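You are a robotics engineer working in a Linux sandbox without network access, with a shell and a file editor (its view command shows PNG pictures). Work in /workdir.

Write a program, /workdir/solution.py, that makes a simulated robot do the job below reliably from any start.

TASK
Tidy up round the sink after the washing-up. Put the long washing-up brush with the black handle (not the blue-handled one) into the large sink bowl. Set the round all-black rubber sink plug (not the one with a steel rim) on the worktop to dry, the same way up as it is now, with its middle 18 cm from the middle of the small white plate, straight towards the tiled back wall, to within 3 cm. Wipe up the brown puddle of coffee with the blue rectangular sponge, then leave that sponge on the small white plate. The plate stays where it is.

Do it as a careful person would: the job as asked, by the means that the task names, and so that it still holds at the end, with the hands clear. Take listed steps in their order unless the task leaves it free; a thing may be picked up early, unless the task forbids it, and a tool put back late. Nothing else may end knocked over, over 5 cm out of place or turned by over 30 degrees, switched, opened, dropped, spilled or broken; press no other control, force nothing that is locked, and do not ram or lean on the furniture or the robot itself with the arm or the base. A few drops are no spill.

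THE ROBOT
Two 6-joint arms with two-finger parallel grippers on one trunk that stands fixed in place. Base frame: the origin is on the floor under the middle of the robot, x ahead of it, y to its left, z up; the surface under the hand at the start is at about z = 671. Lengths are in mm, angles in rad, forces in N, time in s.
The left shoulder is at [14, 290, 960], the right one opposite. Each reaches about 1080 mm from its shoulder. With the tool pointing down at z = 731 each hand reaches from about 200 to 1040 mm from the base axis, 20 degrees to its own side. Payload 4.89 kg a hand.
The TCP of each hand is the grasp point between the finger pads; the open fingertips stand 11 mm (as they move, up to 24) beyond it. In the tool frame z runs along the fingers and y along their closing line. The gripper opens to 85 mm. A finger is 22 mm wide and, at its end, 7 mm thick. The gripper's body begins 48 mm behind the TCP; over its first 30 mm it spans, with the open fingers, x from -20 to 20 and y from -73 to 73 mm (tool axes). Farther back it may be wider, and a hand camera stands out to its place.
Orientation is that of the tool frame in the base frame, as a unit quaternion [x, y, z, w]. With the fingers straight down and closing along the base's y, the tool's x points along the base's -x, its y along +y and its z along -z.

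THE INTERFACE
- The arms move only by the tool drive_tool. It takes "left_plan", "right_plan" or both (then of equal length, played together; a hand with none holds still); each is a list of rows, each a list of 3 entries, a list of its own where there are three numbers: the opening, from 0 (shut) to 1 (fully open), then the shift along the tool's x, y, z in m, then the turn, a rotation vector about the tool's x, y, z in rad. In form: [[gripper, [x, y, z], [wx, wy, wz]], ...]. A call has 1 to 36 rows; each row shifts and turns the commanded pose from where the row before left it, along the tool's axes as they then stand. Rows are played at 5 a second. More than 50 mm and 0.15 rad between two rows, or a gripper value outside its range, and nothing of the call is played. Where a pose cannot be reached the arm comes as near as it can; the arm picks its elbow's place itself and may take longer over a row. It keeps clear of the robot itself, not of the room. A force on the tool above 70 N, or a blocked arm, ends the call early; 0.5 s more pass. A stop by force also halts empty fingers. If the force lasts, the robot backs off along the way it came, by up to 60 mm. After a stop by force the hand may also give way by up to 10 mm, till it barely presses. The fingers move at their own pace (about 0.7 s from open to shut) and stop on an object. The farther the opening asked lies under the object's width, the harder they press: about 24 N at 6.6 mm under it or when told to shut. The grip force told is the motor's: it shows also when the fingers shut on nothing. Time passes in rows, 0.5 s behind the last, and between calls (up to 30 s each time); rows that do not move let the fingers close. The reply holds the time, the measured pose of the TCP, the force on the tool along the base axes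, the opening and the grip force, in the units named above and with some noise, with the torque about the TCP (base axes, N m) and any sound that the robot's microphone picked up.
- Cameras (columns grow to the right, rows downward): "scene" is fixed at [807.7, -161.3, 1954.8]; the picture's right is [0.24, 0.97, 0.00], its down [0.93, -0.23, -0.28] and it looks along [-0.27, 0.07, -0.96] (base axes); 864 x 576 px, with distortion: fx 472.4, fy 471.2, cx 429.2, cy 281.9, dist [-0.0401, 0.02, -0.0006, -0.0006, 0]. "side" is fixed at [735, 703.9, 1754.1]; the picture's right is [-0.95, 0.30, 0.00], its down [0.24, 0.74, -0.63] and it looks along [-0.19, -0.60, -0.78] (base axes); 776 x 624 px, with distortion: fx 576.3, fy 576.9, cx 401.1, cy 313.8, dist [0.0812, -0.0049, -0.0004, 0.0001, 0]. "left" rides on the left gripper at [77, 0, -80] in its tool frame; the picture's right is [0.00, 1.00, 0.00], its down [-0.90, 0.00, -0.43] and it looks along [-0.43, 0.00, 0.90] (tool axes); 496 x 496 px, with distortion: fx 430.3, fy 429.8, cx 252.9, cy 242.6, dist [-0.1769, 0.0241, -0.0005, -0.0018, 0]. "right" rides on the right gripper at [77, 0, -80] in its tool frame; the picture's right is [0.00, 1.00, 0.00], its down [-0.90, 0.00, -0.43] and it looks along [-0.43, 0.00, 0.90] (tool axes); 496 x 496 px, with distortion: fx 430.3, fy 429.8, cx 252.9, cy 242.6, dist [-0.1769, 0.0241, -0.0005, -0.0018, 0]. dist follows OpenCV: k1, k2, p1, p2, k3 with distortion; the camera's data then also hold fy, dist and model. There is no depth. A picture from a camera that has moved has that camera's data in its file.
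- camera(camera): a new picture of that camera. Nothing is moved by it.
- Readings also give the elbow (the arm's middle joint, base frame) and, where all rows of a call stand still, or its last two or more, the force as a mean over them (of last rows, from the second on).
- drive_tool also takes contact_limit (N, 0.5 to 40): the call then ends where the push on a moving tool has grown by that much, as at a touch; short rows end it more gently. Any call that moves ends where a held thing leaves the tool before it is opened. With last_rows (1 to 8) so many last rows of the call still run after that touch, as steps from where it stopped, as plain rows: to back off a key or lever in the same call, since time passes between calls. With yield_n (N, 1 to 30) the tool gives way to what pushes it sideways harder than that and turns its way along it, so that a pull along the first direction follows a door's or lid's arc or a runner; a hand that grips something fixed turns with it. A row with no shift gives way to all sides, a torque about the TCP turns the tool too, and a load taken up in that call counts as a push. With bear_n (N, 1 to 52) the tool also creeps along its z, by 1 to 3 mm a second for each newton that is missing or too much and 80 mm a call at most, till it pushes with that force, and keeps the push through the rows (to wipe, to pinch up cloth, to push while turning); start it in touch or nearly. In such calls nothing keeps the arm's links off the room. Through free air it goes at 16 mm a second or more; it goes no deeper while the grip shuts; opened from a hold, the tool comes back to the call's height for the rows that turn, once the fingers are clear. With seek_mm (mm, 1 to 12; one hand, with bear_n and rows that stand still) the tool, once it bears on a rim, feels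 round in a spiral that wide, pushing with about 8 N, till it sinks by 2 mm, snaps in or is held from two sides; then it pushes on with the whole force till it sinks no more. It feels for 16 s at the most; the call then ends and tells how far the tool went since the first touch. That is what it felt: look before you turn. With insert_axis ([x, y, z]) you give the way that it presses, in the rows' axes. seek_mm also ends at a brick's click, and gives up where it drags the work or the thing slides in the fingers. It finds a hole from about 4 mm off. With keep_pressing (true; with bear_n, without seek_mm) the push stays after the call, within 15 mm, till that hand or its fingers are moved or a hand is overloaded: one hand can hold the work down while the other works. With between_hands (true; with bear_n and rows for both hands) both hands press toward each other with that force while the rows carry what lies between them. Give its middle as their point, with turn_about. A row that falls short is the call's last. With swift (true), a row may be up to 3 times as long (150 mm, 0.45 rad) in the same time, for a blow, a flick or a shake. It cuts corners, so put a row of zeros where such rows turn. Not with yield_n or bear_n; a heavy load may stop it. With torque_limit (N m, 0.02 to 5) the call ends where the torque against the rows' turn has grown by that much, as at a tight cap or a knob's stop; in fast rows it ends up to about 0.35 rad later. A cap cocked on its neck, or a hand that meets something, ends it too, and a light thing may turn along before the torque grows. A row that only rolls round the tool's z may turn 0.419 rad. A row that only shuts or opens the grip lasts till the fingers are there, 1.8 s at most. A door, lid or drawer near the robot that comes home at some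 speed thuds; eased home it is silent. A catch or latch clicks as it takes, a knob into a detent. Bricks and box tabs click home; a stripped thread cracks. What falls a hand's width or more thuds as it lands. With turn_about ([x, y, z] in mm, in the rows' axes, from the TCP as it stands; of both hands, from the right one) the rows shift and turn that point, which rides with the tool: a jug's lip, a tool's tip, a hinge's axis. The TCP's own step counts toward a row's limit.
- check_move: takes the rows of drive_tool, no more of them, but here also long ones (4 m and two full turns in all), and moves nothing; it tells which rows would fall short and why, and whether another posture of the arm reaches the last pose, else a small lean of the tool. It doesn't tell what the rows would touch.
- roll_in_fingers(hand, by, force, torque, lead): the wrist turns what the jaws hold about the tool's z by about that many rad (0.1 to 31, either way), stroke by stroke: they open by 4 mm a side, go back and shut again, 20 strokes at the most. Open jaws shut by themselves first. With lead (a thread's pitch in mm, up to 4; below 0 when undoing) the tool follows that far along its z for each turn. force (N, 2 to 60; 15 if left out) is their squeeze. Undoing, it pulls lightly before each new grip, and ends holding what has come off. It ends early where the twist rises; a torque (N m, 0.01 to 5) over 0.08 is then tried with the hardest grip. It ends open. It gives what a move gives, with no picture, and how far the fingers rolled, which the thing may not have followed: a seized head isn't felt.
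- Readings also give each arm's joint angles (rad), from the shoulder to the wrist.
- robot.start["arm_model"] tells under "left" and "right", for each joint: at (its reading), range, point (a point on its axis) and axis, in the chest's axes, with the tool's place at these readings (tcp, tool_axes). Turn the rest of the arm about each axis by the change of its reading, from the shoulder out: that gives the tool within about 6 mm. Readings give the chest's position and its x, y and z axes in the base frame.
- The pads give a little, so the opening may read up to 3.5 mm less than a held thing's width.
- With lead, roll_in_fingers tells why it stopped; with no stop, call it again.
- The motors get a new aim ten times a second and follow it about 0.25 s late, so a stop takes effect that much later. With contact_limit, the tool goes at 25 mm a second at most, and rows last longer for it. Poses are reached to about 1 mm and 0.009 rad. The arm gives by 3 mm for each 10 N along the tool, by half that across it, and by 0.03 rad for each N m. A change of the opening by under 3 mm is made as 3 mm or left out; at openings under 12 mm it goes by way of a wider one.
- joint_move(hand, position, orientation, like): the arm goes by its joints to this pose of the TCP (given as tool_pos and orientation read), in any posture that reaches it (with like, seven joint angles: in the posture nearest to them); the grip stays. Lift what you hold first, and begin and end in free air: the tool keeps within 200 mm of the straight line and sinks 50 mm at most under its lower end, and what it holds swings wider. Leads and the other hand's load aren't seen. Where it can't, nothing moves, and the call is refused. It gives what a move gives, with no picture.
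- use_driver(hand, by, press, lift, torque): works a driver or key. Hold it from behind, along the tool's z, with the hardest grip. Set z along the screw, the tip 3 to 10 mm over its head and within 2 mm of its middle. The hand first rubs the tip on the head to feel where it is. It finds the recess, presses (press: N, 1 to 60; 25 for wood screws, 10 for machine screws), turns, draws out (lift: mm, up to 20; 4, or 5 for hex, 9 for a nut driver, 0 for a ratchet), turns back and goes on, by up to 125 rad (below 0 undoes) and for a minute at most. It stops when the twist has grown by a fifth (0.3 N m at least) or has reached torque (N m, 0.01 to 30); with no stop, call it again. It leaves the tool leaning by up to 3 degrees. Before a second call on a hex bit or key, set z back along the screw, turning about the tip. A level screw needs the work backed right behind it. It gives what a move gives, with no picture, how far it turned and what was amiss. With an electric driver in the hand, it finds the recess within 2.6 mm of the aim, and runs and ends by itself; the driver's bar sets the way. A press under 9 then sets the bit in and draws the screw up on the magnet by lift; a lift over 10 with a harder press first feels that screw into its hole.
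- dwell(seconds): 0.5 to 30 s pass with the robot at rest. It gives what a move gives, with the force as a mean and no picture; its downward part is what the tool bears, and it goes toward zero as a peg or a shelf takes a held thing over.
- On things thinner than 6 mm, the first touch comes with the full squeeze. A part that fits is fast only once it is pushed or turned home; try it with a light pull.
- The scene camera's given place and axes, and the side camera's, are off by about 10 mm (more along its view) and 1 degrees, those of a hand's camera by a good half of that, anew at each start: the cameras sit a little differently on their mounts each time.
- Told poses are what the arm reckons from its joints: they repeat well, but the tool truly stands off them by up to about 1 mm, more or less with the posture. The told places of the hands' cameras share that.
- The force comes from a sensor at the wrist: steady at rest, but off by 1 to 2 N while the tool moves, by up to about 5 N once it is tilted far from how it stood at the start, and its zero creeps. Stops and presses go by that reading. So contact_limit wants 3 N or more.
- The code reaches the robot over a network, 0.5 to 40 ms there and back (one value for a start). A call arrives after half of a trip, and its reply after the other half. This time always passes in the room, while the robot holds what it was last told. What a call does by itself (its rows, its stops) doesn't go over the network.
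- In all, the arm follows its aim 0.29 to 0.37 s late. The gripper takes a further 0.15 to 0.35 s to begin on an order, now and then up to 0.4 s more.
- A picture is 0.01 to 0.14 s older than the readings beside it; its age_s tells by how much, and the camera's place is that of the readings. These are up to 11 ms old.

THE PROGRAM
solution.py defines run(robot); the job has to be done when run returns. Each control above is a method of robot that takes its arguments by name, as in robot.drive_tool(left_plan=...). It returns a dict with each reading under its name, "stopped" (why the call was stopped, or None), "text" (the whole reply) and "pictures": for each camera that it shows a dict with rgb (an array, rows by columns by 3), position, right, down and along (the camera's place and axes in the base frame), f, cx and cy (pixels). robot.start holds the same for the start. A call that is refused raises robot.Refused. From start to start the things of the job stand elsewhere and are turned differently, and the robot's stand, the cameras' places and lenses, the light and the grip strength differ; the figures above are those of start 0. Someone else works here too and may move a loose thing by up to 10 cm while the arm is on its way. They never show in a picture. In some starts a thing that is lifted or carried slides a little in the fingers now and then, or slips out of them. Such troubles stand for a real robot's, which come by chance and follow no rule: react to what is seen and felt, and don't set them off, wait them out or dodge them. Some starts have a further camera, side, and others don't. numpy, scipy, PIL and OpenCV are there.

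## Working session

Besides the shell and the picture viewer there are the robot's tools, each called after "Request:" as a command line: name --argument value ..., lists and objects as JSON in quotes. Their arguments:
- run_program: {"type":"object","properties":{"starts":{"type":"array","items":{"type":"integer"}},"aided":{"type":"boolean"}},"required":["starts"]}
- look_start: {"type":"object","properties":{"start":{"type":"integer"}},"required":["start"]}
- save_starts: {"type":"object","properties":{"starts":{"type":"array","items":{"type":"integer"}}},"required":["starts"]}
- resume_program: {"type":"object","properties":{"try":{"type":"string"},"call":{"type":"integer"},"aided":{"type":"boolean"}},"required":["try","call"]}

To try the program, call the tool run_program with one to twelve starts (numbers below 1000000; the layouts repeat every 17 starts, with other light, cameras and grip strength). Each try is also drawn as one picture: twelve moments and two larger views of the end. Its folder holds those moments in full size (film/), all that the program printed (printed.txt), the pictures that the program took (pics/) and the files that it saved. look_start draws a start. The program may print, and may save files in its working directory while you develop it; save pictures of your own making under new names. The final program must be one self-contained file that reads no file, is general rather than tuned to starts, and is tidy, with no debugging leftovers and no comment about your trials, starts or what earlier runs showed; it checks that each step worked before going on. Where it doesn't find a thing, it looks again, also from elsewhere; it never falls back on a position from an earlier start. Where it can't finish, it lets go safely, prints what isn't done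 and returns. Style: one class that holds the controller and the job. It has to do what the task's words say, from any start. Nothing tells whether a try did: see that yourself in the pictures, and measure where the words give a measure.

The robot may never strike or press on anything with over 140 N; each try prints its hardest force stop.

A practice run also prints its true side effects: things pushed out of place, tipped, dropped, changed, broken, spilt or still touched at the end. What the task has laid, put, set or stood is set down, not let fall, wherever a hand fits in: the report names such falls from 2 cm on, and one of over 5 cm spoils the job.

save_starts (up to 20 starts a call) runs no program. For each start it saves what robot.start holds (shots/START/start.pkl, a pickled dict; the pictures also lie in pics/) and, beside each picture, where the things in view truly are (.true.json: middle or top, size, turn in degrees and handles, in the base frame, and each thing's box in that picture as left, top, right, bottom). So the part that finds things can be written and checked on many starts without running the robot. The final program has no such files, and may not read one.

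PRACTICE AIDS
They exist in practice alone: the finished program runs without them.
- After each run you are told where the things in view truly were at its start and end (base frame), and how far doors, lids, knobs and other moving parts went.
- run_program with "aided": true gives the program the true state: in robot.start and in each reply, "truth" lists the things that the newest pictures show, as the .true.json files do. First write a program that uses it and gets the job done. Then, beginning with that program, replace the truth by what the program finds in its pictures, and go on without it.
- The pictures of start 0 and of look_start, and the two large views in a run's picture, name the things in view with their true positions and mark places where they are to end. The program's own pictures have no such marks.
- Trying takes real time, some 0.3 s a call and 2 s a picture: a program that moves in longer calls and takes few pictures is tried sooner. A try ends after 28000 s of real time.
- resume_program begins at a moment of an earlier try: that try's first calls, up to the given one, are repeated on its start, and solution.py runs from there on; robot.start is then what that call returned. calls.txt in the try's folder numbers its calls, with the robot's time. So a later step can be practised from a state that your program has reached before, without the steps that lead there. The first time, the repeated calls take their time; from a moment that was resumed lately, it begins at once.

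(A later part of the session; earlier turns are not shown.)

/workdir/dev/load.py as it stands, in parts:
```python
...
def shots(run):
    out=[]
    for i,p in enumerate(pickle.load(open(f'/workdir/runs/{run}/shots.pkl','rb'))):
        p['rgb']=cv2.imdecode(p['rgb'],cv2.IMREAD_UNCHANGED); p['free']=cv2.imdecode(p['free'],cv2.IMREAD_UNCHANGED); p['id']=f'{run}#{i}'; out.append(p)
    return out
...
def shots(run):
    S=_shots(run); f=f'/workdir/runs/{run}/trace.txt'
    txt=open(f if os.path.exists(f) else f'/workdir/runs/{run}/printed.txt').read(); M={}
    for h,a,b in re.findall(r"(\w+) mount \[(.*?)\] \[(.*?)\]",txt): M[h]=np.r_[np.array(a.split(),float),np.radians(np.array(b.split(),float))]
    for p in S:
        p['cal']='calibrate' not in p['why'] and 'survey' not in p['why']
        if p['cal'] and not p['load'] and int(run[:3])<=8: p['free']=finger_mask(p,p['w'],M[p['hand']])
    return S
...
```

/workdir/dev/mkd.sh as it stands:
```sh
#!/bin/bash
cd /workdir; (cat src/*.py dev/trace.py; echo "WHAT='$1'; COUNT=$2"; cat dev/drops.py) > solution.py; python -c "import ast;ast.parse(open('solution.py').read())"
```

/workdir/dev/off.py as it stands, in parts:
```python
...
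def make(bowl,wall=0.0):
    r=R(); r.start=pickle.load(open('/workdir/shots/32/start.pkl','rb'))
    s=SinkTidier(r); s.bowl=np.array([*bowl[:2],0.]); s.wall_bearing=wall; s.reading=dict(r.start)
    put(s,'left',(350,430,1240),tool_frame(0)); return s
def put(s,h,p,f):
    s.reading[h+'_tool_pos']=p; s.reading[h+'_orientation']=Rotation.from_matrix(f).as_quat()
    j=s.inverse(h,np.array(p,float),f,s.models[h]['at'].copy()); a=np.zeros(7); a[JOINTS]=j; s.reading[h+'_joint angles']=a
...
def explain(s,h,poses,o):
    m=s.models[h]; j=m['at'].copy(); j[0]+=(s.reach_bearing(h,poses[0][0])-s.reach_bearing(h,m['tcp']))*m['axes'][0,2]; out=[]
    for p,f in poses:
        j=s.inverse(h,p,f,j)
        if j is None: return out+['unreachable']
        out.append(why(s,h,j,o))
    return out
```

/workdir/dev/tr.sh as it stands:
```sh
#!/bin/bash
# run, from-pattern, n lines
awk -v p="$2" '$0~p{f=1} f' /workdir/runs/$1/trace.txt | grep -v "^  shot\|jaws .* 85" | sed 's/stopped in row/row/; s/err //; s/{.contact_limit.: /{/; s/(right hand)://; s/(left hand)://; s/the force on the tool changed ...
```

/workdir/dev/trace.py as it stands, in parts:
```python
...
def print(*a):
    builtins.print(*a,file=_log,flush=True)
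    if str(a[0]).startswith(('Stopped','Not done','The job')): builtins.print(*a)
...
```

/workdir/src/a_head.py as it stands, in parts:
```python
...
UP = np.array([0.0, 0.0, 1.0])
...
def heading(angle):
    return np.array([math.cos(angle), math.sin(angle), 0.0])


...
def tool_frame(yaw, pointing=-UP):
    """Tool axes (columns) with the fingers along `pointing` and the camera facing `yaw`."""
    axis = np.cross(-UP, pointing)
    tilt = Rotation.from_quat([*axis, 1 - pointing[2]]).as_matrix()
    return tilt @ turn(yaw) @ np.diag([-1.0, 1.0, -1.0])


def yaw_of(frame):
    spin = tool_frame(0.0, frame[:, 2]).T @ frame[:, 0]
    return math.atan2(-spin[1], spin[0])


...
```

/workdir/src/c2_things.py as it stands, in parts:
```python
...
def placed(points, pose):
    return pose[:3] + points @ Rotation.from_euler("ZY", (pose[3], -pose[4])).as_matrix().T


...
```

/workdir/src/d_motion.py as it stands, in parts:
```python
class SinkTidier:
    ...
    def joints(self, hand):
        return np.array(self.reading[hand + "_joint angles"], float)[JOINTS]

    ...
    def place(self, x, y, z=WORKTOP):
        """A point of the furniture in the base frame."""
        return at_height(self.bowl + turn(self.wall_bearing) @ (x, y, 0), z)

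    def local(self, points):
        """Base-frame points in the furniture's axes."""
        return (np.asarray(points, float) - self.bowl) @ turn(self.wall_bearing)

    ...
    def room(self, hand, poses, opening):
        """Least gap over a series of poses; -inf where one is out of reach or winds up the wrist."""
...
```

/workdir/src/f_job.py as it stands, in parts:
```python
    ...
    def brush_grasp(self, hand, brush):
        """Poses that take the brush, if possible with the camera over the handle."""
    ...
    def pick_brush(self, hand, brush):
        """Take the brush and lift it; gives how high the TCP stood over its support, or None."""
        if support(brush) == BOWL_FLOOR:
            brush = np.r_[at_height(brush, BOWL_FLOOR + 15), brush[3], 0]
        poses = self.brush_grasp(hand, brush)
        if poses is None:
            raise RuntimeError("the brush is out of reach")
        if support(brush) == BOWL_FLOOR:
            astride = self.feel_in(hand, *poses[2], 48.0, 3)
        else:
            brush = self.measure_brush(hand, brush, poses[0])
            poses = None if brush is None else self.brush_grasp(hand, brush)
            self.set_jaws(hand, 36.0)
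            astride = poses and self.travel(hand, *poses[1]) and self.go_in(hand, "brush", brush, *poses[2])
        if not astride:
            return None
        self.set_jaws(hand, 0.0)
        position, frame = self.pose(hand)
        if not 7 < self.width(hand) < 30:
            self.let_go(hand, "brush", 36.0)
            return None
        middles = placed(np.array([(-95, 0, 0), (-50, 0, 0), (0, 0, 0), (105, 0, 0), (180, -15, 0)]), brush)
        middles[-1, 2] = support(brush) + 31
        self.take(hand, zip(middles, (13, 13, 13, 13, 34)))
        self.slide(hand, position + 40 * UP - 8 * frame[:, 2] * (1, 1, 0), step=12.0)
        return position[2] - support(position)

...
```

```bash
cd /workdir; for s in 17 19; do echo == $s; dev/tr.sh 018_start$s "FOUND brush" 60 | tail -n +9; done; dev/tr.sh 013_start13 "FOUND brush" 26 | tail -n +9
```

```text
== 17
 jaws right 0.0 -> 12.6 30.0
 61.0 r n=4 to [ 866 -193 990] [0.1 0.2 0.1] yaw 103 w 12.6 29.7 F [-0.3, -0.9, -1.8] gap -13 
 TRUTH dish brush [878.0, -190.0, 977.0] -91.0 2 [948.0, 1007.0] t 61.0
 62.9 r n=4 to [ 824 -255 1015] [ 0.4 -0.1 0.7] yaw 103 w 12.6 30.0 F [0.2, -0.6, -1.3] gap 31 
 TRUTH dish brush [837.0, -252.0, 1003.0] -91.0 2 [973.0, 1032.0] t 62.9
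 65.2 r n=8 to [ 564 -309 1000] [-0.4 0.7 -0.6] yaw 105 w 12.6 29.4 F [0.4, 0.1, -0.3] gap 84 
 TRUTH dish brush [567.0, -307.0, 982.0] -88.0 31 [913.0, 1050.0] t 65.2
 67.5 r n=8 to [ 563 -308 800] [-0.3 0.9 0.9] yaw 105 w 12.6 29.4 F [0.3, -0.1, -0.3] gap 50 
 TRUTH dish brush [567.0, -306.0, 783.0] -88.0 31 [714.0, 851.0] t 67.5
 jaws right 45.0 -> 45.1 0.1
 INJECTED drop
 77.0 r n=17 to [ 502 -307 1048] [ 1.1 -0.3 -0.4] yaw 0 w 85.1 0.0 F [0.2, 0.2, 0.1] gap 172 
 TRUTH dish brush [518.0, -348.0, 687.0] -60.0 73 [596.0, 778.0] t 77.0
 FOUND brush [ 5.4819e+02 -3.9307e+02 6.9131e+02 2.3000e+00 7.0000e-02]
 jaws right 48.0 -> 48.5 0.0
 86.5 r n=24 to [ 528 -332 754] [ 0.1 0.1 -0.1] yaw 132 w 48.5 0.0 F [0.2, 0.8, 0.8] gap 77 
 90.6 r n=20 to [ 508 -351 679] [ 4.8 3.9 16.1] yaw 132 w 48.5 0.0 F [0.8, 0.3, 0.8] gap 17 {4} STOP row 18 force
 91.6 r n=1 to [ 514 -346 698] [-0.3 0.5 0.1] yaw 132 w 48.5 0.1 F [0.6, 0.4, 0.9] gap 20 
 jaws right 0.0 -> 11.5 29.2
 94.6 r n=4 to [ 515 -344 738] [-0.1 0.6 -0.7] yaw 132 w 11.5 29.7 F [0.1, 0.7, -0.1] gap -5 
 TRUTH dish brush [521.0, -345.0, 726.0] -63.0 73 [636.0, 817.0] t 94.6
 96.5 r n=4 to [ 588 -325 762] [ 0.2 0.1 -0.2] yaw 132 w 11.5 29.7 F [-0.2, 0.8, 0.0] gap 61 
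 TRUTH dish brush [594.0, -326.0, 751.0] -63.0 73 [660.0, 842.0] t 96.5
 98.6 r n=7 to [ 568 -307 1000] [0.1 0.1 0.1] yaw 110 w 11.5 29.8 F [0.5, 0.1, -0.1] gap 78 
 TRUTH dish brush [573.0, -310.0, 989.0] -85.0 73 [898.0, 1080.0] t 98.6
 100.9 r n=8 to [ 568 -307 778] [-0.3 0.2 0.1] yaw 110 w 11.5 29.9 F [0.8, -0.3, 0.3] gap 48 
 TRUTH dish brush [573.0, -310.0, 767.0] -85.0 73 [676.0, 858.0] t 100.9
 106.1 r n=26 to [ 568 -307 678] [-0.7 0.4 17.7] yaw 110 w 11.8 29.9 F [0.6, 0.7, 0.7] gap -6 {4} STOP row 24 force
 TRUTH dish brush [572.0, -310.0, 685.0] -84.0 75 [594.0, 776.0] t 106.1
 jaws right 45.0 -> 44.8 0.0
 108.9 r n=3 to [ 590 -297 761] [-0.5 0.8 0.9] yaw 110 w 44.8 0.1 F [0.9, -0.2, 0.0] gap 85 
 115.2 r n=20 to [ 507 -306 1048] [ 1.1 0.1 -0.4] yaw 0 w 84.7 0.1 F [0.8, 0.3, 0.1] gap 175 
 FOUND brush [ 5.7840e+02 -3.6648e+02 6.8751e+02 1.8200e+00 -2.2000e-01]
RESULT None
 119.1 r n=3 to [ 517 -366 1067] [-0.5 -0.1 0.4] yaw 0 w 84.7 0.1 F [-0.3, 0.0, 0.3] gap 138 
 FOUND brush [ 5.7832e+02 -3.6718e+02 6.8977e+02 1.8500e+00 -1.1000e-01]
 123.6 r n=7 to [ 390 -300 1210] [ 0.6 -0.8 0.3] yaw 0 w 84.7 0.0 F [1.1, -0.1, 0.8] gap 275 
== 19
 jaws right 0.0 -> 12.7 20.9
 60.6 r n=4 to [ 819 -141 987] [-0.8 0.1 0.3] yaw 103 w 12.7 21.2 F [-1.0, -0.1, -2.1] gap -11 
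 TRUTH dish brush [838.0, -138.0, 956.0] -88.0 16 [919.0, 993.0] t 60.6
 62.5 r n=4 to [ 762 -191 1012] [0.9 0.3 0.1] yaw 103 w 12.7 20.6 F [-0.9, 0.0, -1.6] gap 29 
 TRUTH dish brush [782.0, -187.0, 981.0] -87.0 16 [943.0, 1019.0] t 62.5
 TRUTH rubber stopper [837.0, -354.0, 924.0] -83.0 0 [910.0, 938.0] t 62.5
 64.8 r n=8 to [ 514 -258 1000] [ 0.4 -0.9 -0.3] yaw 105 w 12.7 20.6 F [0.2, 1.0, -1.1] gap 88 
 TRUTH dish brush [515.0, -262.0, 963.0] -83.0 47 [892.0, 1035.0] t 64.8
 67.1 r n=8 to [ 514 -259 800] [ 0.2 -0.3 0. ] yaw 105 w 12.7 20.9 F [-0.1, 0.2, -0.6] gap 52 
 TRUTH dish brush [516.0, -262.0, 763.0] -83.0 47 [692.0, 835.0] t 67.1
 jaws right 45.0 -> 45.1 0.1
 INJECTED drop
 76.7 r n=17 to [ 453 -259 1048] [-0.5 0.1 0.1] yaw 0 w 85.2 0.0 F [0.1, 0.0, -0.9] gap 172 
 TRUTH dish brush [489.0, -294.0, 691.0] -90.0 1 [664.0, 719.0] t 76.7
 80.1 r n=3 to [ 518 -263 1048] [ 0.1 -0.4 -0.9] yaw 0 w 85.2 0.0 F [-0.5, 0.1, -0.9] gap 121 
 FOUND brush [ 4.9833e+02 -3.5244e+02 6.8516e+02 1.8800e+00 -3.0000e-01]
 jaws right 48.0 -> 48.0 0.0
 88.4 r n=20 to [ 499 -279 753] [-0.2 -0.4 0.9] yaw 109 w 48.0 0.1 F [1.3, 0.7, 0.4] gap 78 
 92.8 r n=21 to [ 480 -298 678] [ 4. 3.3 15.8] yaw 109 w 48.0 0.1 F [-0.3, -0.2, 1.9] gap 17 {4} STOP row 19 force
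 93.7 r n=1 to [ 484 -294 696] [-0.2 0.2 0.2] yaw 109 w 48.0 0.1 F [0.6, -0.2, -0.4] gap 21 
 jaws right 0.0 -> 12.7 21.1
 97.3 r n=4 to [ 486 -293 736] [0.2 0.1 0.2] yaw 109 w 12.7 20.3 F [0.3, 0.2, -1.2] gap 13 
 TRUTH dish brush [497.0, -292.0, 731.0] -97.0 2 [704.0, 759.0] t 97.3
 99.1 r n=4 to [ 538 -238 762] [ 0.2 0.1 -0.4] yaw 109 w 12.7 21.0 F [0.7, 0.0, -1.5] gap 29 
 TRUTH dish brush [549.0, -238.0, 756.0] -97.0 2 [729.0, 784.0] t 99.1
 101.4 r n=8 to [ 515 -255 1000] [-0.2 -0.3 -0.6] yaw 111 w 12.5 20.5 F [0.4, -0.1, -1.2] gap 91 
 TRUTH dish brush [526.0, -253.0, 995.0] -93.0 5 [965.0, 1025.0] t 101.4
 103.7 r n=8 to [ 515 -256 776] [ 1.1 -0.3 -0.1] yaw 111 w 12.5 20.5 F [0.3, 0.1, -1.1] gap 48 
 TRUTH dish brush [527.0, -253.0, 772.0] -93.0 5 [742.0, 802.0] t 103.7
 108.7 r n=25 to [ 515 -256 676] [ 0.2 -1.1 18.7] yaw 111 w 12.5 21.1 F [0.8, -0.1, 0.5] gap -3 {4} STOP row 23 force
 TRUTH dish brush [526.0, -254.0, 690.0] -94.0 5 [657.0, 724.0] t 108.7
 jaws right 45.0 -> 45.1 0.0
 111.4 r n=3 to [ 532 -239 761] [-0.7 0. 0.1] yaw 111 w 45.1 0.2 F [1.0, 0.5, -0.1] gap 85 
 117.8 r n=21 to [ 455 -257 1048] [ 0.1 -0. -0.3] yaw 0 w 85.2 0.1 F [0.2, 0.1, 0.0] gap 173 
 FOUND brush [ 5.3386e+02 -3.1155e+02 6.8483e+02 1.7400e+00 -6.0000e-02]
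RESULT None
 121.4 r n=3 to [ 473 -312 1065] [-0. 0.2 -0.5] yaw 0 w 85.2 0.2 F [0.3, 1.0, -0.8] gap 137 
 FOUND brush [ 5.3324e+02 -3.0885e+02 6.8675e+02 1.7000e+00 -2.2000e-01]
 125.5 r n=6 to [ 390 -300 1210] [-0.1 -0.2 -0.8] yaw 0 w 85.2 0.1 F [0.2, -0.1, -0.8] gap 206 
 jaws right 0.0 -> 12.2 31.3
 58.9 r n=4 to [ 868 -141 986] [ 0.1 -0.4 -0.1] yaw 103 w 12.2 31.2 F [-0.3, 1.7, -1.5] gap -17 
 TRUTH dish brush [880.0, -140.0, 977.0] -91.0 1 [949.0, 1005.0] t 58.9
 60.6 r n=4 to [ 831 -207 1011] [-0.3 0.3 -0.7] yaw 103 w 12.2 31.2 F [0.0, 2.2, -1.0] gap 23 
 TRUTH dish brush [842.0, -204.0, 1001.0] -91.0 1 [973.0, 1030.0] t 60.6
 62.9 r n=8 to [ 565 -262 1000] [-0.7 0.4 1.6] yaw 105 w 12.2 30.7 F [0.2, -0.2, -1.0] gap 86 
 TRUTH dish brush [569.0, -261.0, 988.0] -87.0 32 [920.0, 1055.0] t 62.9
 65.1 r n=8 to [ 564 -262 784] [ 0.4 -0.6 -1.1] yaw 105 w 12.2 30.7 F [-0.1, 0.2, -1.0] gap 47 
 TRUTH dish brush [569.0, -262.0, 769.0] -87.0 32 [702.0, 837.0] t 65.1
 69.5 r n=25 to [ 564 -262 684] [ 0.1 -0.4 31.7] yaw 105 w 12.2 30.9 F [-0.1, 0.0, -0.2] gap 0 {4} STOP row 19 force
 TRUTH dish brush [568.0, -261.0, 701.0] -87.0 31 [648.0, 755.0] t 69.5
 jaws right 45.0 -> 45.1 0.1
 72.2 r n=3 to [ 565 -262 787] [-0.3 -0.2 0.1] yaw 105 w 45.1 0.0 F [0.0, 0.1, -0.7] gap 81 
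 TRUTH dish brush [564.0, -260.0, 690.0] -89.0 1 [663.0, 718.0] t 72.2
 77.7 r n=17 to [ 503 -262 1048] [-1.4 0. -0.3] yaw -1 w 85.0 0.1 F [0.1, 0.1, -0.4] gap 171 
 FOUND brush [ 5.7095e+02 -3.1433e+02 7.0056e+02 1.9000e+00 1.8000e-01]
 80.9 l n=4 to [ 428 379 1213] [-0.5 -0.8 -0. ] yaw -1 w 85.0 0.0 F [0.0, -0.1, -0.5] gap 303 
 FOUND plate [512.32 485.76 910. 0. 0. ]
```

```bash
cat > /tmp/c.py <<'EOF'
exec(open('/workdir/dev/off.py').read())
for bowl in ((631,-315),(581,-265),(681,-265),(631,-215),(581,-215),(681,-315)):
    s=make(bowl); brush=np.r_[s.place(260,69,937),1.89,0.16]
    poses=s.brush_grasp('right',brush); p,f=poses[2]; put(s,'right',p,f); s.opening['right']=0
    m=placed(np.array([(-95, 0, 0), (-50, 0, 0), (0, 0, 0), (105, 0, 0), (180, -15, 0)]), brush); m[-1,2]=941
    print(bowl,f[:,2].round(2),s.local(p).round())
    for up,back in ((0,0),(40,8),(55,8),(70,8),(70,30),(90,40)):
        q=p+up*UP-back*f[:,2]*(1,1,0); put(s,'right',q,f); print('   ',up,back,why(s,'right',s.joints('right'),0))
print(s.local(m).round())
EOF
cd /workdir; python /tmp/c.py
```

```text
(631, -315) [ 0.5   0.16 -0.85] [242. 123. 947.]
    0 0 [((4, 32), 30), ((0, 31), 35)]
    40 8 [((4, 32), 33), ((3, 28), 40)]
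    55 8 [((3, 32), 29), ((3, 28), 32)]
    70 8 [((3, 32), 19), ((3, 28), 26)]
    70 30 [((3, 32), 28), ((3, 28), 37)]
    90 40 [((3, 32), 28), ((3, 28), 40)]
(581, -265) [ 0.5   0.16 -0.85] [242. 123. 947.]
    0 0 [((4, 32), 30), ((0, 31), 35)]
    40 8 [((4, 32), 33), ((3, 28), 40)]
    55 8 [((3, 32), 29), ((3, 28), 32)]
    70 8 [((3, 32), 19), ((3, 28), 26)]
    70 30 [((3, 32), 28), ((3, 28), 37)]
    90 40 [((3, 32), 28), ((3, 28), 40)]
(681, -265) [ 0.5   0.16 -0.85] [242. 123. 947.]
    0 0 [((4, 32), 30), ((0, 31), 35)]
    40 8 [((4, 32), 33), ((3, 28), 40)]
    55 8 [((3, 32), 29), ((3, 28), 32)]
    70 8 [((3, 32), 19), ((3, 28), 26)]
    70 30 [((3, 32), 28), ((3, 28), 37)]
    90 40 [((3, 32), 28), ((3, 28), 40)]
(631, -215) [ 0.5   0.16 -0.85] [242. 123. 947.]
    0 0 [((4, 32), 30), ((0, 31), 35)]
    40 8 [((4, 32), 33), ((3, 28), 40)]
    55 8 [((3, 32), 29), ((3, 28), 32)]
    70 8 [((3, 32), 19), ((3, 28), 26)]
    70 30 [((3, 32), 28), ((3, 28), 37)]
    90 40 [((3, 32), 28), ((3, 28), 40)]
(581, -215) [ 0.5   0.16 -0.85] [242. 123. 947.]
    0 0 [((4, 32), 30), ((0, 31), 35)]
    40 8 [((4, 32), 33), ((3, 28), 40)]
    55 8 [((3, 32), 29), ((3, 28), 32)]
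    70 8 [((3, 32), 19), ((3, 28), 27)]
    70 30 [((3, 32), 29), ((3, 28), 37)]
    90 40 [((3, 32), 29), ((3, 28), 41)]
(681, -315) [ 0.5   0.16 -0.85] [242. 123. 947.]
    0 0 [((4, 32), 30), ((0, 31), 35)]
    40 8 [((4, 32), 33), ((3, 28), 40)]
    55 8 [((3, 32), 29), ((3, 28), 32)]
    70 8 [((3, 32), 19), ((3, 28), 26)]
    70 30 [((3, 32), 28), ((3, 28), 37)]
    90 40 [((3, 32), 28), ((3, 28), 40)]
[[289. -20. 922.]
 [275.  22. 929.]
 [260.  69. 937.]
 [227. 167. 954.]
 [218. 242. 941.]]
```

```bash
cd /workdir; sed -i 's/self.slide(hand, position + 40 \* UP - 8 \* frame/self.slide(hand, position + 58 * UP - 8 * frame/' src/f_job.py; grep -n "58 \* UP" src/f_job.py; dev/mkd.sh plug 4
```

```text
155:        self.slide(hand, position + 58 * UP - 8 * frame[:, 2] * (1, 1, 0), step=12.0)
```

Request:
run_program --starts '[17,18,19,32,20,21]' --aided true

```text
start 17: the program ran to its end; ended at 709 s after 367 calls; force stops 0; side effects: black stopper tipped; black stopper was dropped, not set down; picture: runs/019_start17/film.png
truly, at the start (base frame, mm): dish brush middle [883.0, -188.0, 937.0], turned -90.0 degrees; large sink bowl top [550.0, -316.0, 667.0], turned -90.0 degrees; rubber stopper middle [895.0, -389.0, 924.0], turned -90.0 degrees; left worktop top [550.0, 320.0, 910.0], turned -90.0 degrees; blue sponge middle [380.0, 0.0, 923.0]; side plate top [451.0, 221.0, 916.0], turned -90.0 degrees; side plate middle [451.0, 221.0, 920.0], turned -90.0 degrees; tap spout middle [765.0, -543.0, 1259.0], turned to 0.0 degrees (shut -42.0, open 42.0); lid middle [814.0, -36.0, 1039.0], turned -50.0 degrees; tap lever middle [844.0, -594.0, 1027.0], turned to 0.0 degrees (shut 0.0, open 28.0); tap heat control middle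 [845.0, -588.0, 997.0], turned to 0.0 degrees (shut 0.0, open 60.0); rinse aid bottle middle [814.0, -36.0, 977.0], turned -50.0 degrees
truly, at the end (base frame, mm): dish brush middle [554.0, -277.0, 684.0], turned -62.0 degrees; large sink bowl top [550.0, -316.0, 667.0], turned -90.0 degrees; rubber stopper middle [438.0, -221.0, 696.0], turned -29.0 degrees; left worktop top [550.0, 320.0, 910.0], turned -90.0 degrees; blue sponge middle [380.0, 0.0, 923.0]; side plate top [451.0, 221.0, 916.0], turned -90.0 degrees; hand towel middle [321.0, -345.0, 677.0], its own corners [[324.0, -240.0, 585.0], [330.0, -450.0, 585.0], [312.0, -450.0, 564.0], [319.0, -241.0, 563.0]], 5% lying open; strainer basket middle [695.0, -323.0, 635.0], turned -78.0 degrees; left sink cupboard door middle [365.0, -268.0, 422.0], turned to 0.0 degrees (shut 0.0, open 108.0); side plate middle [451.0, 221.0, 920.0], turned -90.0 degrees; rinse aid bottle middle [814.0, -36.0, 976.0], turned -50.0 degrees; brush dish middle [871.0, -70.0, 922.0], turned -90.0 degrees; straw brush middle [907.0, -177.0, 913.0], turned -87.0 degrees
truly, parts that move: tap spout turns from -42 (shut) to 42 (open) degrees: 0 at the start, 0 to 0 on the way, 0 at the end; tap lever turns from 0 (shut) to 28 (open) degrees: 0 at the start, 0 to 0 on the way, 0 at the end; tap heat control turns from 0 (shut) to 60 (open) degrees: 0 at the start, 0 to 0 on the way, 0 at the end; top drawer slides from 0 (shut) to 477 (open) mm: 0 at the start, 0 to 0 on the way, 0 at the end; left sink cupboard door turns from 0 (shut) to 108 (open) degrees: 0 at the start, 0 to 0 on the way, 0 at the end

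start 18: the program ran to its end; ended at 121 s after 67 calls; force stops 0; side effects: dish brush was dropped, not set down; dish brush was let fall 6 cm into its place; picture: runs/019_start18/film.png
truly, at the start (base frame, mm): dish brush middle [933.0, -138.0, 937.0], turned -90.0 degrees; large sink bowl top [600.0, -266.0, 667.0], turned -90.0 degrees; rubber stopper middle [945.0, -339.0, 924.0], turned -90.0 degrees; left worktop top [600.0, 370.0, 910.0], turned -90.0 degrees; blue sponge middle [430.0, 50.0, 923.0]; side plate top [428.0, 221.0, 916.0], turned -90.0 degrees; side plate middle [428.0, 221.0, 920.0], turned -90.0 degrees; tap spout middle [815.0, -493.0, 1259.0], turned to 0.0 degrees (shut -42.0, open 42.0); lid middle [864.0, 14.0, 1039.0], turned -50.0 degrees
truly, at the end (base frame, mm): dish brush middle [899.0, -160.0, 924.0], turned -58.0 degrees; large sink bowl top [600.0, -266.0, 667.0], turned -90.0 degrees; rubber stopper middle [944.0, -339.0, 924.0], turned -89.0 degrees; left worktop top [600.0, 370.0, 910.0], turned -90.0 degrees; blue sponge middle [430.0, 50.0, 923.0]; side plate top [428.0, 221.0, 916.0], turned -90.0 degrees; tap spout middle [815.0, -493.0, 1259.0], turned to 0.0 degrees (shut -42.0, open 42.0); lid middle [864.0, 14.0, 1038.0], turned -50.0 degrees; rinse aid bottle middle [864.0, 14.0, 976.0], turned -50.0 degrees; straw brush middle [957.0, -127.0, 913.0], turned -87.0 degrees; pan brush middle [974.0, -70.0, 922.0], turned -89.0 degrees; brush dish middle [921.0, -19.0, 922.0], turned -90.0 degrees; side plate middle [428.0, 221.0, 920.0], turned -90.0 degrees
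truly, parts that move: tap spout turns from -42 (shut) to 42 (open) degrees: 0 at the start, 0 to 0 on the way, 0 at the end; tap lever turns from 0 (shut) to 28 (open) degrees: 0 at the start, 0 to 0 on the way, 0 at the end; tap heat control turns from 0 (shut) to 60 (open) degrees: 0 at the start, 0 to 0 on the way, 0 at the end

start 19: the program ran to its end; ended at 542 s after 268 calls; force stops 0; side effects: black stopper was dropped, not set down; picture: runs/019_start19/film.png
truly, at the start (base frame, mm): dish brush middle [833.0, -138.0, 937.0], turned -90.0 degrees; large sink bowl top [500.0, -266.0, 667.0], turned -90.0 degrees; rubber stopper middle [845.0, -339.0, 924.0], turned -90.0 degrees; left worktop top [500.0, 370.0, 910.0], turned -90.0 degrees; blue sponge middle [330.0, 50.0, 923.0]; side plate top [435.0, 317.0, 916.0], turned -90.0 degrees; side plate middle [435.0, 317.0, 920.0], turned -90.0 degrees; lid middle [764.0, 14.0, 1039.0], turned -50.0 degrees; tap spout middle [715.0, -493.0, 1259.0], turned to 0.0 degrees (shut -42.0, open 42.0); rinse aid bottle middle [764.0, 14.0, 977.0], turned -50.0 degrees; kitchen roll middle [810.0, 570.0, 1025.0], turned -90.0 degrees; brush dish middle [821.0, -20.0, 922.0], turned -90.0 degrees; tap lever middle [794.0, -544.0, 1027.0], turned to 0.0 degrees (shut 0.0, open 28.0); tap heat control middle [795.0, -538.0, 997.0], turned to 0.0 degrees (shut 0.0, open 60.0); straw brush middle [857.0, -127.0, 913.0], turned -87.0 degrees
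truly, at the end (base frame, mm): dish brush middle [565.0, -299.0, 690.0], turned -80.0 degrees; large sink bowl top [500.0, -266.0, 667.0], turned -90.0 degrees; rubber stopper middle [632.0, 121.0, 924.0], turned -152.0 degrees; left worktop top [500.0, 370.0, 910.0], turned -90.0 degrees; blue sponge middle [330.0, 50.0, 923.0]; side plate top [435.0, 317.0, 916.0], turned -90.0 degrees; lid middle [764.0, 14.0, 1038.0], turned -50.0 degrees; rinse aid bottle middle [764.0, 14.0, 976.0], turned -50.0 degrees; tap spout middle [715.0, -493.0, 1259.0], turned to 0.0 degrees (shut -42.0, open 42.0); side plate middle [435.0, 317.0, 920.0], turned -90.0 degrees; brush dish middle [821.0, -20.0, 922.0], turned -90.0 degrees
truly, parts that move: tap spout turns from -42 (shut) to 42 (open) degrees: 0 at the start, 0 to 0 on the way, 0 at the end; tap lever turns from 0 (shut) to 28 (open) degrees: 0 at the start, 0 to 0 on the way, 0 at the end; tap heat control turns from 0 (shut) to 60 (open) degrees: 0 at the start, 0 to 0 on the way, 0 at the end

start 32: the program ran to its end; ended at 1075 s after 592 calls; force stops 0; side effects: black stopper tipped; black stopper was dropped, not set down; picture: runs/019_start32/film.png
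truly, at the start (base frame, mm): dish brush middle [883.0, -88.0, 937.0], turned -90.0 degrees; large sink bowl top [550.0, -216.0, 667.0], turned -90.0 degrees; rubber stopper middle [895.0, -289.0, 924.0], turned -90.0 degrees; left worktop top [550.0, 420.0, 910.0], turned -90.0 degrees; blue sponge middle [380.0, 100.0, 923.0]; side plate top [508.0, 480.0, 916.0], turned -90.0 degrees; side plate middle [508.0, 480.0, 920.0], turned -90.0 degrees; lid middle [814.0, 64.0, 1039.0], turned -50.0 degrees; tap spout middle [765.0, -442.0, 1259.0], turned to 0.0 degrees (shut -42.0, open 42.0)
truly, at the end (base frame, mm): dish brush middle [481.0, -197.0, 691.0], turned -71.0 degrees; large sink bowl top [550.0, -216.0, 667.0], turned -90.0 degrees; rubber stopper middle [483.0, -127.0, 703.0], turned -160.0 degrees; left worktop top [550.0, 420.0, 910.0], turned -90.0 degrees; blue sponge middle [380.0, 100.0, 923.0]; side plate top [508.0, 480.0, 916.0], turned -90.0 degrees; strainer basket middle [693.0, -224.0, 635.0], turned -82.0 degrees; hand towel middle [321.0, -245.0, 677.0], its own corners [[324.0, -140.0, 585.0], [330.0, -350.0, 585.0], [312.0, -350.0, 564.0], [319.0, -140.0, 563.0]], 5% lying open; side plate middle [508.0, 480.0, 920.0], turned -90.0 degrees; left sink cupboard door middle [365.0, -168.0, 422.0], turned to 0.0 degrees (shut 0.0, open 108.0); rinse aid bottle middle [814.0, 64.0, 976.0], turned -50.0 degrees; straw brush middle [907.0, -76.0, 913.0], turned -87.0 degrees; brush dish middle [871.0, 30.0, 922.0], turned -90.0 degrees; pan brush middle [924.0, -20.0, 922.0], turned -89.0 degrees; lid middle [814.0, 64.0, 1038.0], turned -50.0 degrees
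truly, parts that move: tap spout turns from -42 (shut) to 42 (open) degrees: 0 at the start, 0 to 0 on the way, 0 at the end; top drawer slides from 0 (shut) to 477 (open) mm: 0 at the start, 0 to 0 on the way, 0 at the end; tap lever turns from 0 (shut) to 28 (open) degrees: 0 at the start, 0 to 0 on the way, 0 at the end; tap heat control turns from 0 (shut) to 60 (open) degrees: 0 at the start, 0 to 0 on the way, 0 at the end; left sink cupboard door turns from 0 (shut) to 108 (open) degrees: 0 at the start, 0 to 0 on the way, 0 at the end; second drawer slides from 0 (shut) to 477 (open) mm: 0 at the start, 0 to 0 on the way, 0 at the end

start 20: the program ran to its end; ended at 463 s after 243 calls; force stops 0; side effects: black stopper tipped; black stopper was dropped, not set down; picture: runs/019_start20/film.png
truly, at the start (base frame, mm): dish brush middle [833.0, -188.0, 937.0], turned -90.0 degrees; large sink bowl top [500.0, -316.0, 667.0], turned -90.0 degrees; rubber stopper middle [845.0, -389.0, 924.0], turned -90.0 degrees; left worktop top [500.0, 320.0, 910.0], turned -90.0 degrees; blue sponge middle [330.0, 0.0, 923.0]; side plate top [526.0, 400.0, 916.0], turned -90.0 degrees; side plate middle [526.0, 400.0, 920.0], turned -90.0 degrees; lid middle [764.0, -36.0, 1039.0], turned -50.0 degrees; tap spout middle [715.0, -543.0, 1259.0], turned to 0.0 degrees (shut -42.0, open 42.0); rinse aid bottle middle [764.0, -36.0, 977.0], turned -50.0 degrees; brush dish middle [821.0, -70.0, 922.0], turned -90.0 degrees
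truly, at the end (base frame, mm): dish brush middle [489.0, -304.0, 690.0], turned -77.0 degrees; large sink bowl top [500.0, -316.0, 667.0], turned -90.0 degrees; rubber stopper middle [473.0, -185.0, 704.0], turned 116.0 degrees; left worktop top [500.0, 320.0, 910.0], turned -90.0 degrees; blue sponge middle [330.0, 0.0, 923.0]; side plate top [526.0, 400.0, 916.0], turned -90.0 degrees; strainer basket middle [645.0, -323.0, 635.0], turned -78.0 degrees; side plate middle [526.0, 400.0, 920.0], turned -90.0 degrees; rinse aid bottle middle [764.0, -36.0, 976.0], turned -50.0 degrees; brush dish middle [821.0, -70.0, 922.0], turned -90.0 degrees; straw brush middle [857.0, -177.0, 913.0], turned -87.0 degrees; pan brush middle [874.0, -120.0, 922.0], turned -89.0 degrees; lid middle [764.0, -36.0, 1038.0], turned -50.0 degrees
truly, parts that move: tap spout turns from -42 (shut) to 42 (open) degrees: 0 at the start, 0 to 0 on the way, 0 at the end; tap lever turns from 0 (shut) to 28 (open) degrees: 0 at the start, 0 to 0 on the way, 0 at the end; tap heat control turns from 0 (shut) to 60 (open) degrees: 0 at the start, 0 to 0 on the way, 0 at the end; left sink cupboard door turns from 0 (shut) to 108 (open) degrees: 0 at the start, 0 to 0 on the way, 0 at the end

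start 21: the program ran to its end; ended at 593 s after 277 calls; force stops 0; side effects: black stopper was dropped, not set down; picture: runs/019_start21/film.png
truly, at the start (base frame, mm): dish brush middle [883.0, -138.0, 937.0], turned -90.0 degrees; large sink bowl top [550.0, -266.0, 667.0], turned -90.0 degrees; rubber stopper middle [895.0, -339.0, 924.0], turned -90.0 degrees; left worktop top [550.0, 370.0, 910.0], turned -90.0 degrees; blue sponge middle [380.0, 50.0, 923.0]; side plate top [506.0, 431.0, 916.0], turned -90.0 degrees; side plate middle [506.0, 431.0, 920.0], turned -90.0 degrees; kitchen roll middle [860.0, 570.0, 1025.0], turned -90.0 degrees; lid middle [814.0, 14.0, 1039.0], turned -50.0 degrees; rinse aid bottle middle [814.0, 14.0, 977.0], turned -50.0 degrees
truly, at the end (base frame, mm): dish brush middle [677.0, -249.0, 690.0], turned -77.0 degrees; large sink bowl top [550.0, -266.0, 667.0], turned -90.0 degrees; rubber stopper middle [595.0, -224.0, 688.0], turned 75.0 degrees; left worktop top [550.0, 370.0, 910.0], turned -90.0 degrees; blue sponge middle [380.0, 50.0, 923.0]; side plate top [506.0, 431.0, 916.0], turned -90.0 degrees; strainer basket middle [695.0, -273.0, 635.0], turned -78.0 degrees; straw brush middle [907.0, -126.0, 913.0], turned -87.0 degrees; side plate middle [506.0, 431.0, 920.0], turned -90.0 degrees; brush dish middle [871.0, -20.0, 922.0], turned -90.0 degrees; pan brush middle [924.0, -70.0, 922.0], turned -89.0 degrees; rinse aid bottle middle [814.0, 14.0, 976.0], turned -50.0 degrees; lid middle [814.0, 14.0, 1038.0], turned -50.0 degrees; tap heat control middle [846.0, -538.0, 997.0], turned to 0.0 degrees (shut 0.0, open 60.0); grey rag middle [882.0, -581.0, 934.0],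 its own corners [[811.0, -528.0, 916.0], [805.0, -637.0, 913.0], [871.0, -653.0, 952.0], [879.0, -532.0, 943.0]], 25% lying open
truly, parts that move: tap spout turns from -42 (shut) to 42 (open) degrees: 0 at the start, 0 to 0 on the way, 0 at the end; tap lever turns from 0 (shut) to 28 (open) degrees: 0 at the start, 0 to 0 on the way, 0 at the end; tap heat control turns from 0 (shut) to 60 (open) degrees: 0 at the start, 0 to 0 on the way, 0 at the end
```

```bash
cd /workdir; grep -E "RESULT|TROUBLE" runs/019_*/trace.txt | cut -c6-; dev/tr.sh 019_start18 "FOUND brush" 50 | tail -n +8
```

```text
019_start17/trace.txt:  TROUBLE put_plug_behind_plate the plug could not be set in its place
019_start17/trace.txt:RESULT 0 the plug could not be set in its place 597
019_start18/trace.txt:  TROUBLE rounds the brush could not be picked up and kept hold of
019_start19/trace.txt:RESULT 0 None 63
019_start19/trace.txt:RESULT 1 None 93
019_start19/trace.txt:RESULT 2 None 102
019_start19/trace.txt:RESULT 3 None 50
019_start20/trace.txt:RESULT 0 None 94
019_start20/trace.txt:  TROUBLE put_plug_behind_plate the plug could not be set in its place
019_start20/trace.txt:RESULT 1 the plug could not be set in its place 225
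019_start21/trace.txt:RESULT 0 None 206
019_start21/trace.txt:  TROUBLE put_plug_behind_plate the plug could not be set in its place
019_start21/trace.txt:RESULT 1 the plug could not be set in its place 243
019_start32/trace.txt:RESULT 0 None 196
019_start32/trace.txt:RESULT 1 None 93
019_start32/trace.txt:  TROUBLE put_plug_behind_plate the plug could not be set in its place
019_start32/trace.txt:RESULT 2 the plug could not be set in its place 612
 57.3 r n=12 to [ 921 -140 952] [0.9 0.2 0.6] yaw 103 w 36.4 0.0 F [-0.6, 1.3, 0.5] gap 18 {5} 
 jaws right 0.0 -> 12.9 25.5
 60.4 r n=5 to [ 918 -142 1010] [ 1. 0.1 -0.7] yaw 103 w 12.9 24.8 F [0.0, 1.2, -1.1] gap -15 
 TRUTH dish brush [932.0, -139.0, 995.0] -91.0 2 [966.0, 1023.0] t 60.4
 62.1 r n=4 to [ 863 -191 1035] [0.7 1.6 0.3] yaw 103 w 0.0 19.1 F [-0.1, 1.4, 0.3] gap 28 STOP row 4 the held thing left the tool; the commanded pose
 TRUTH dish brush [899.0, -160.0, 924.0] -58.0 109 [843.0, 1005.0] t 62.1
 jaws right 45.0 -> 44.8 0.0
 69.7 r n=20 to [ 802 -188 1048] [-0.2 -0.4 0. ] yaw -1 w 84.7 0.1 F [0.0, -0.2, 0.1] gap 68 
 FOUND brush [ 9.2720e+02 -2.1023e+02 9.2427e+02 2.1800e+00 -1.3000e-01]
 jaws right 36.0 -> 36.4 0.0
 77.0 r n=6 to [ 831 -224 1214] [-0.5 0.3 -0.6] yaw -1 w 85.0 0.0 F [-0.3, 0.8, 0.1] gap 57 
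 FOUND brush [ 9.2624e+02 -2.0948e+02 9.2630e+02 2.1100e+00 -2.6000e-01]
 jaws right 36.0 -> 36.0 0.1
 84.2 r n=2 to [ 830 -223 1216] [ 0.1 -0.2 0.3] yaw -1 w 85.0 0.1 F [-0.3, 0.3, 0.0] gap 57 
 FOUND brush [ 9.2479e+02 -2.0959e+02 9.2861e+02 2.1200e+00 -2.4000e-01]
 jaws right 36.0 -> 36.4 0.0
 90.6 r n=2 to [ 829 -223 1218] [ 0.3 -0.2 -0.7] yaw -1 w 85.0 0.0 F [-0.1, 0.5, 0.1] gap 60 
 FOUND brush [ 9.2837e+02 -2.0924e+02 9.2213e+02 2.0900e+00 -3.0000e-01]
 jaws right 36.0 -> 36.4 0.0
 97.0 r n=2 to [ 833 -223 1212] [-0.2 0.3 0.5] yaw -1 w 85.0 0.1 F [-0.4, 0.8, 0.5] gap 56 
 FOUND brush [ 9.2377e+02 -2.0964e+02 9.3049e+02 2.1200e+00 -2.3000e-01]
 jaws right 36.0 -> 36.0 0.0
 103.5 r n=2 to [ 828 -223 1220] [ 0.1 -0.1 -0.3] yaw -1 w 85.0 0.0 F [0.1, 0.5, 0.1] gap 62 
 FOUND brush [ 9.2828e+02 -2.0949e+02 9.2150e+02 2.0900e+00 -3.0000e-01]
 jaws right 36.0 -> 36.4 0.0
 110.1 r n=2 to [ 833 -223 1211] [-0. -0.4 0. ] yaw -1 w 85.0 0.0 F [-0.2, 0.9, 0.4] gap 55 
 FOUND brush [ 9.2697e+02 -2.0941e+02 9.2449e+02 2.0900e+00 -3.0000e-01]
 jaws right 36.0 -> 36.0 0.1
 117.1 r n=2 to [ 831 -223 1214] [-0.2 -0.1 0.1] yaw -1 w 85.0 0.0 F [-0.1, 1.0, -0.1] gap 57 
 FOUND brush [ 9.2572e+02 -2.0950e+02 9.2685e+02 2.1000e+00 -2.7000e-01]
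 jaws right 36.0 -> 36.4 0.0
 TROUBLE rounds the brush could not be picked up and kept hold of
```

```bash
cd /workdir; for s in 17 19 20 21 32; do echo == $s; grep -E "TRUTH rubber|INJECTED|RESULT|jaws right 0.0" runs/019_start$s/trace.txt | sed 's/TRUTH rubber stopper//; s/\.0//g; s/jaws right 0 -> /w/; s/\[[0-9]*, [0-9]*\] t.*//; s/INJECTED drop.*/DROP/' | tr -s ' ' | tr '\n' ';' | cut -c1-1500; echo; done
```

```text
== 17
 [895, -389, 924] -90 0 ; w12.6 29.6; w14.1 29.9; [889, -386, 969] -90 0 ; [817, -370, 995] -90 1 ; [433, -251, 715] 34 78 ; DROP; [440, -221, 695] -29 37 ; w0 23.9; w7 29.9; w0 24.3; w0 21.5; w0 24.2; w0 18.8; w0 24.5; w0 21.9; w0 23.5; w0 21.9; w0 23.5; w0 18.5;RESULT 0 the plug could not be set in its place 597;

== 19
 [845, -339, 924] -90 0 ; w12.7 20.7; w14.4 20.9; [840, -337, 969] -90 0 ; [784, -286, 994] -90 0 ; [768, -250, 993] -86 0 ; [418, -152, 757] -79 46 ; DROP; [494, -140, 691] -28 27 ; w16.1 21.2; [490, -146, 735] -27 22 ; [622, 124, 967] -103 22 ; [623, 124, 933] -104 22 ; [619, 123, 924] -93 0 ; [614, 125, 970] -94 1 ; [630, 117, 969] -94 1 ; [630, 118, 925] -94 3 ;RESULT 0 None 63; [582, 145, 924] -95 0 ; [549, 164, 924] -95 0 ; w12 21.2; [550, 158, 969] -94 2 ; [536, 83, 986] -95 10 ; [741, -230, 960] -81 67 ; [728, -211, 960] -75 66 ; [648, -276, 677] 67 60 ; DROP; [655, -279, 668] 69 25 ; w0 16.7; [650, -280, 667] 68 18 ; w10.3 20.5; [640, -285, 718] 60 29 ; [566, -297, 743] 60 29 ; [624, 127, 969] -116 29 ; [624, 127, 935] -116 29 ; [617, 134, 924] -109 0 ; [612, 136, 970] -110 2 ; [630, 117, 972] -110 3 ; [630, 117, 925] -110 3 ;RESULT 1 None 93; w13.9 21.4; [626, 114, 969] -109 1 ; [774, -262, 996] 160 5 ; [756, -219, 993] 169 4 ; [547, -240, 713] 6 91 ; DROP; [650, -275, 661] -42 0 ; w0 13.3; w0 16.8; w0 17.2; [647, -279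, 662] -49 2 ; w8.4 20.4; [644, -278, 708] -51 2 ; [606, -213, 732] -50 2 ; [631, 122, 960] 30 3 ; [632, 122, 925] 30 3 ;RESULT 2 None 102; w12.5 20.7; [629, 118, 970] 30 1 ; [771, -264, 994] -58 2 ; [734, -177, 989] -40 1 ; [404, -201, 743] 53 89 ; DROP; [464, -239, 691] 70 30 ; [475, -237, 679] 67 3 ; w13.2 20.4; [462, -236, 726] 46 7 ; [632, 120, 968] -154 6 ; [632, 120, 927] -154 6 ;RESULT 3 None 50;

== 20
 [845, -389, 924] -90 0 ; w12.6 29; w13.7 28.3; [840, -387, 971] -92 4 ; [766, -371, 997] -92 4 ; [722, -226, 993] -76 3 ; [397, -289, 727] -88 59 ; DROP; [403, -291, 684] -47 6 ; w9.6 28.9; [407, -289, 729] -50 6 ; [481, -302, 754] -50 6 ; [634, 69, 961] 175 3 ; [634, 70, 925] 175 3 ;RESULT 0 None 94; w12.6 28.8; [629, 66, 970] 177 1 ; [771, -316, 995] 91 3 ; [489, -178, 709] 96 131 ; DROP; [486, -183, 705] 101 139 ; w0 22.9; [480, -183, 705] 105 139 ; w0 23.6; w0 19.4; w0 21.7; w0 23; [475, -185, 704] 115 139 ; w0 23.5; w0 23.7; w0 18.2; w0 23.7; w0 21.4; w0 23.5; w0 23.5;RESULT 1 the plug could not be set in its place 225;

== 21
 [895, -339, 924] -90 0 ; w12.4 19.4; w13.6 19.7; [889, -336, 971] -90 4 ; [823, -301, 997] -90 4 ; [780, -184, 992] -77 4 ; [498, -193, 699] 80 45 ; DROP; [537, -203, 678] 50 3 ; w0 15; w0 16.5; w0 15.6; w0 14.9; w0 16; w0 16.5; w0 15.9; w0 16.1; w14 19.8; [537, -205, 723] 52 2 ; [682, 117, 971] -52 1 ; [682, 117, 925] -52 1 ;RESULT 0 None 206; w13.6 20; [677, 115, 972] -50 4 ; [824, -265, 997] -135 4 ; [806, -221, 994] -126 3 ; [589, -220, 692] 92 44 ; DROP; [595, -222, 688] 78 34 ; w0 16.6; w0 15.6; w0 16; w0 16.3; w0 16.4; w0 15.9; w0 12.9; w0 15.1; w0 11.8; w0 14.4; w0 16; w0 15.9;RESULT 1 the plug could not be set in its place 243;

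== 32
 [895, -289, 924] -90 0 ; w12.8 26.5; w12.2 26.8; [891, -284, 969] -88 2 ; [817, -269, 995] -88 2 ; [809, -242, 994] -84 1 ; [469, -294, 703] 1 48 ; DROP; [625, -291, 688] 78 39 ; w0 21.3; w0 22.2; w0 21.9; w0 21.8; w0 21.7; w0 21.2; w0 21; w7.7 26.6; [595, -294, 681] 48 16 ; [593, -297, 676] 49 3 ; w11.5 26.6; [596, -293, 722] 53 6 ; [689, 170, 968] -174 6 ; [689, 170, 927] -174 6 ;RESULT 0 None 196; w12.8 27.2; [687, 166, 971] -176 3 ; [824, -215, 994] 96 3 ; [797, -149, 991] 110 2 ; [566, -134, 704] -59 15 ; DROP; [691, -229, 666] 155 14 ; w7.7 26.4; w9.6 27; [687, -236, 704] 160 15 ; [677, 179, 954] -2 15 ; [677, 180, 930] 0 13 ; [677, 185, 924] 3 0 ; [671, 187, 970] 2 2 ; [686, 166, 970] 1 2 ; [686, 166, 925] 1 2 ;RESULT 1 None 93; w12.5 27.2; [683, 162, 970] 0 1 ; [826, -213, 995] -87 2 ; [817, -191, 994] -82 1 ; [487, -138, 707] -117 85 ; DROP; [491, -135, 708] -116 88 ; [487, -136, 707] -127 82 ; w0 20.2; w0 21.6; [483, -130, 705] -152 67 ; w0 15.8; w0 19.3; w0 21.4; w0 21.3; w0 16; w0 21.8; w0 21.4; w0 21.2; w0 21.7;RESULT 2 the plug could not be set in its place 612;
```

```bash
cat > /tmp/c.py <<'EOF'
exec(open('/workdir/dev/off.py').read())
s=make((681,-262)); brush=np.array([927,-210,924,2.18,-0.13]); hand='right'
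put(s,'right',(802,-188,1048),tool_frame(0))
poses=s.brush_grasp('right',brush); position,frame=poses[0]; print(s.local(poses[2][0]).round(),frame[:,2].round(2),math.degrees(yaw_of(frame)),s.room(hand,poses,36))
position = position - 20 * frame[:, 2] - 40 * heading(brush[3]) * np.sign(-frame[:, 0] @ heading(brush[3]))
aside = [[(position - 30 * frame[:, 2] + 20 * UP + side * 45 * frame[:, 1], frame)] for side in (1, -1)]
for a in aside+[[(position,frame)]]: print(s.local(a[0][0]).round(), explain(s,hand,a,85))
S=shots('019_start18'); cv2.imwrite('/workdir/dev/z.png',cv2.resize(S[-8]['rgb'][...,::-1],None,fx=1.5,fy=1.5))
EOF
cd /workdir; python /tmp/c.py
```

```text
[206.  94. 943.] [ 0.24  0.17 -0.96] 127.11735107339442 21.976254659581514
[ 161.   12. 1084.] [[((10, 12), -18), ((9, 12), -18)]]
[ 229.   64. 1110.] [[((3, 33), -8), ((4, 28), -1)]]
[ 203.   43. 1048.] [[((3, 28), 5), ((10, 12), 10)]]
```

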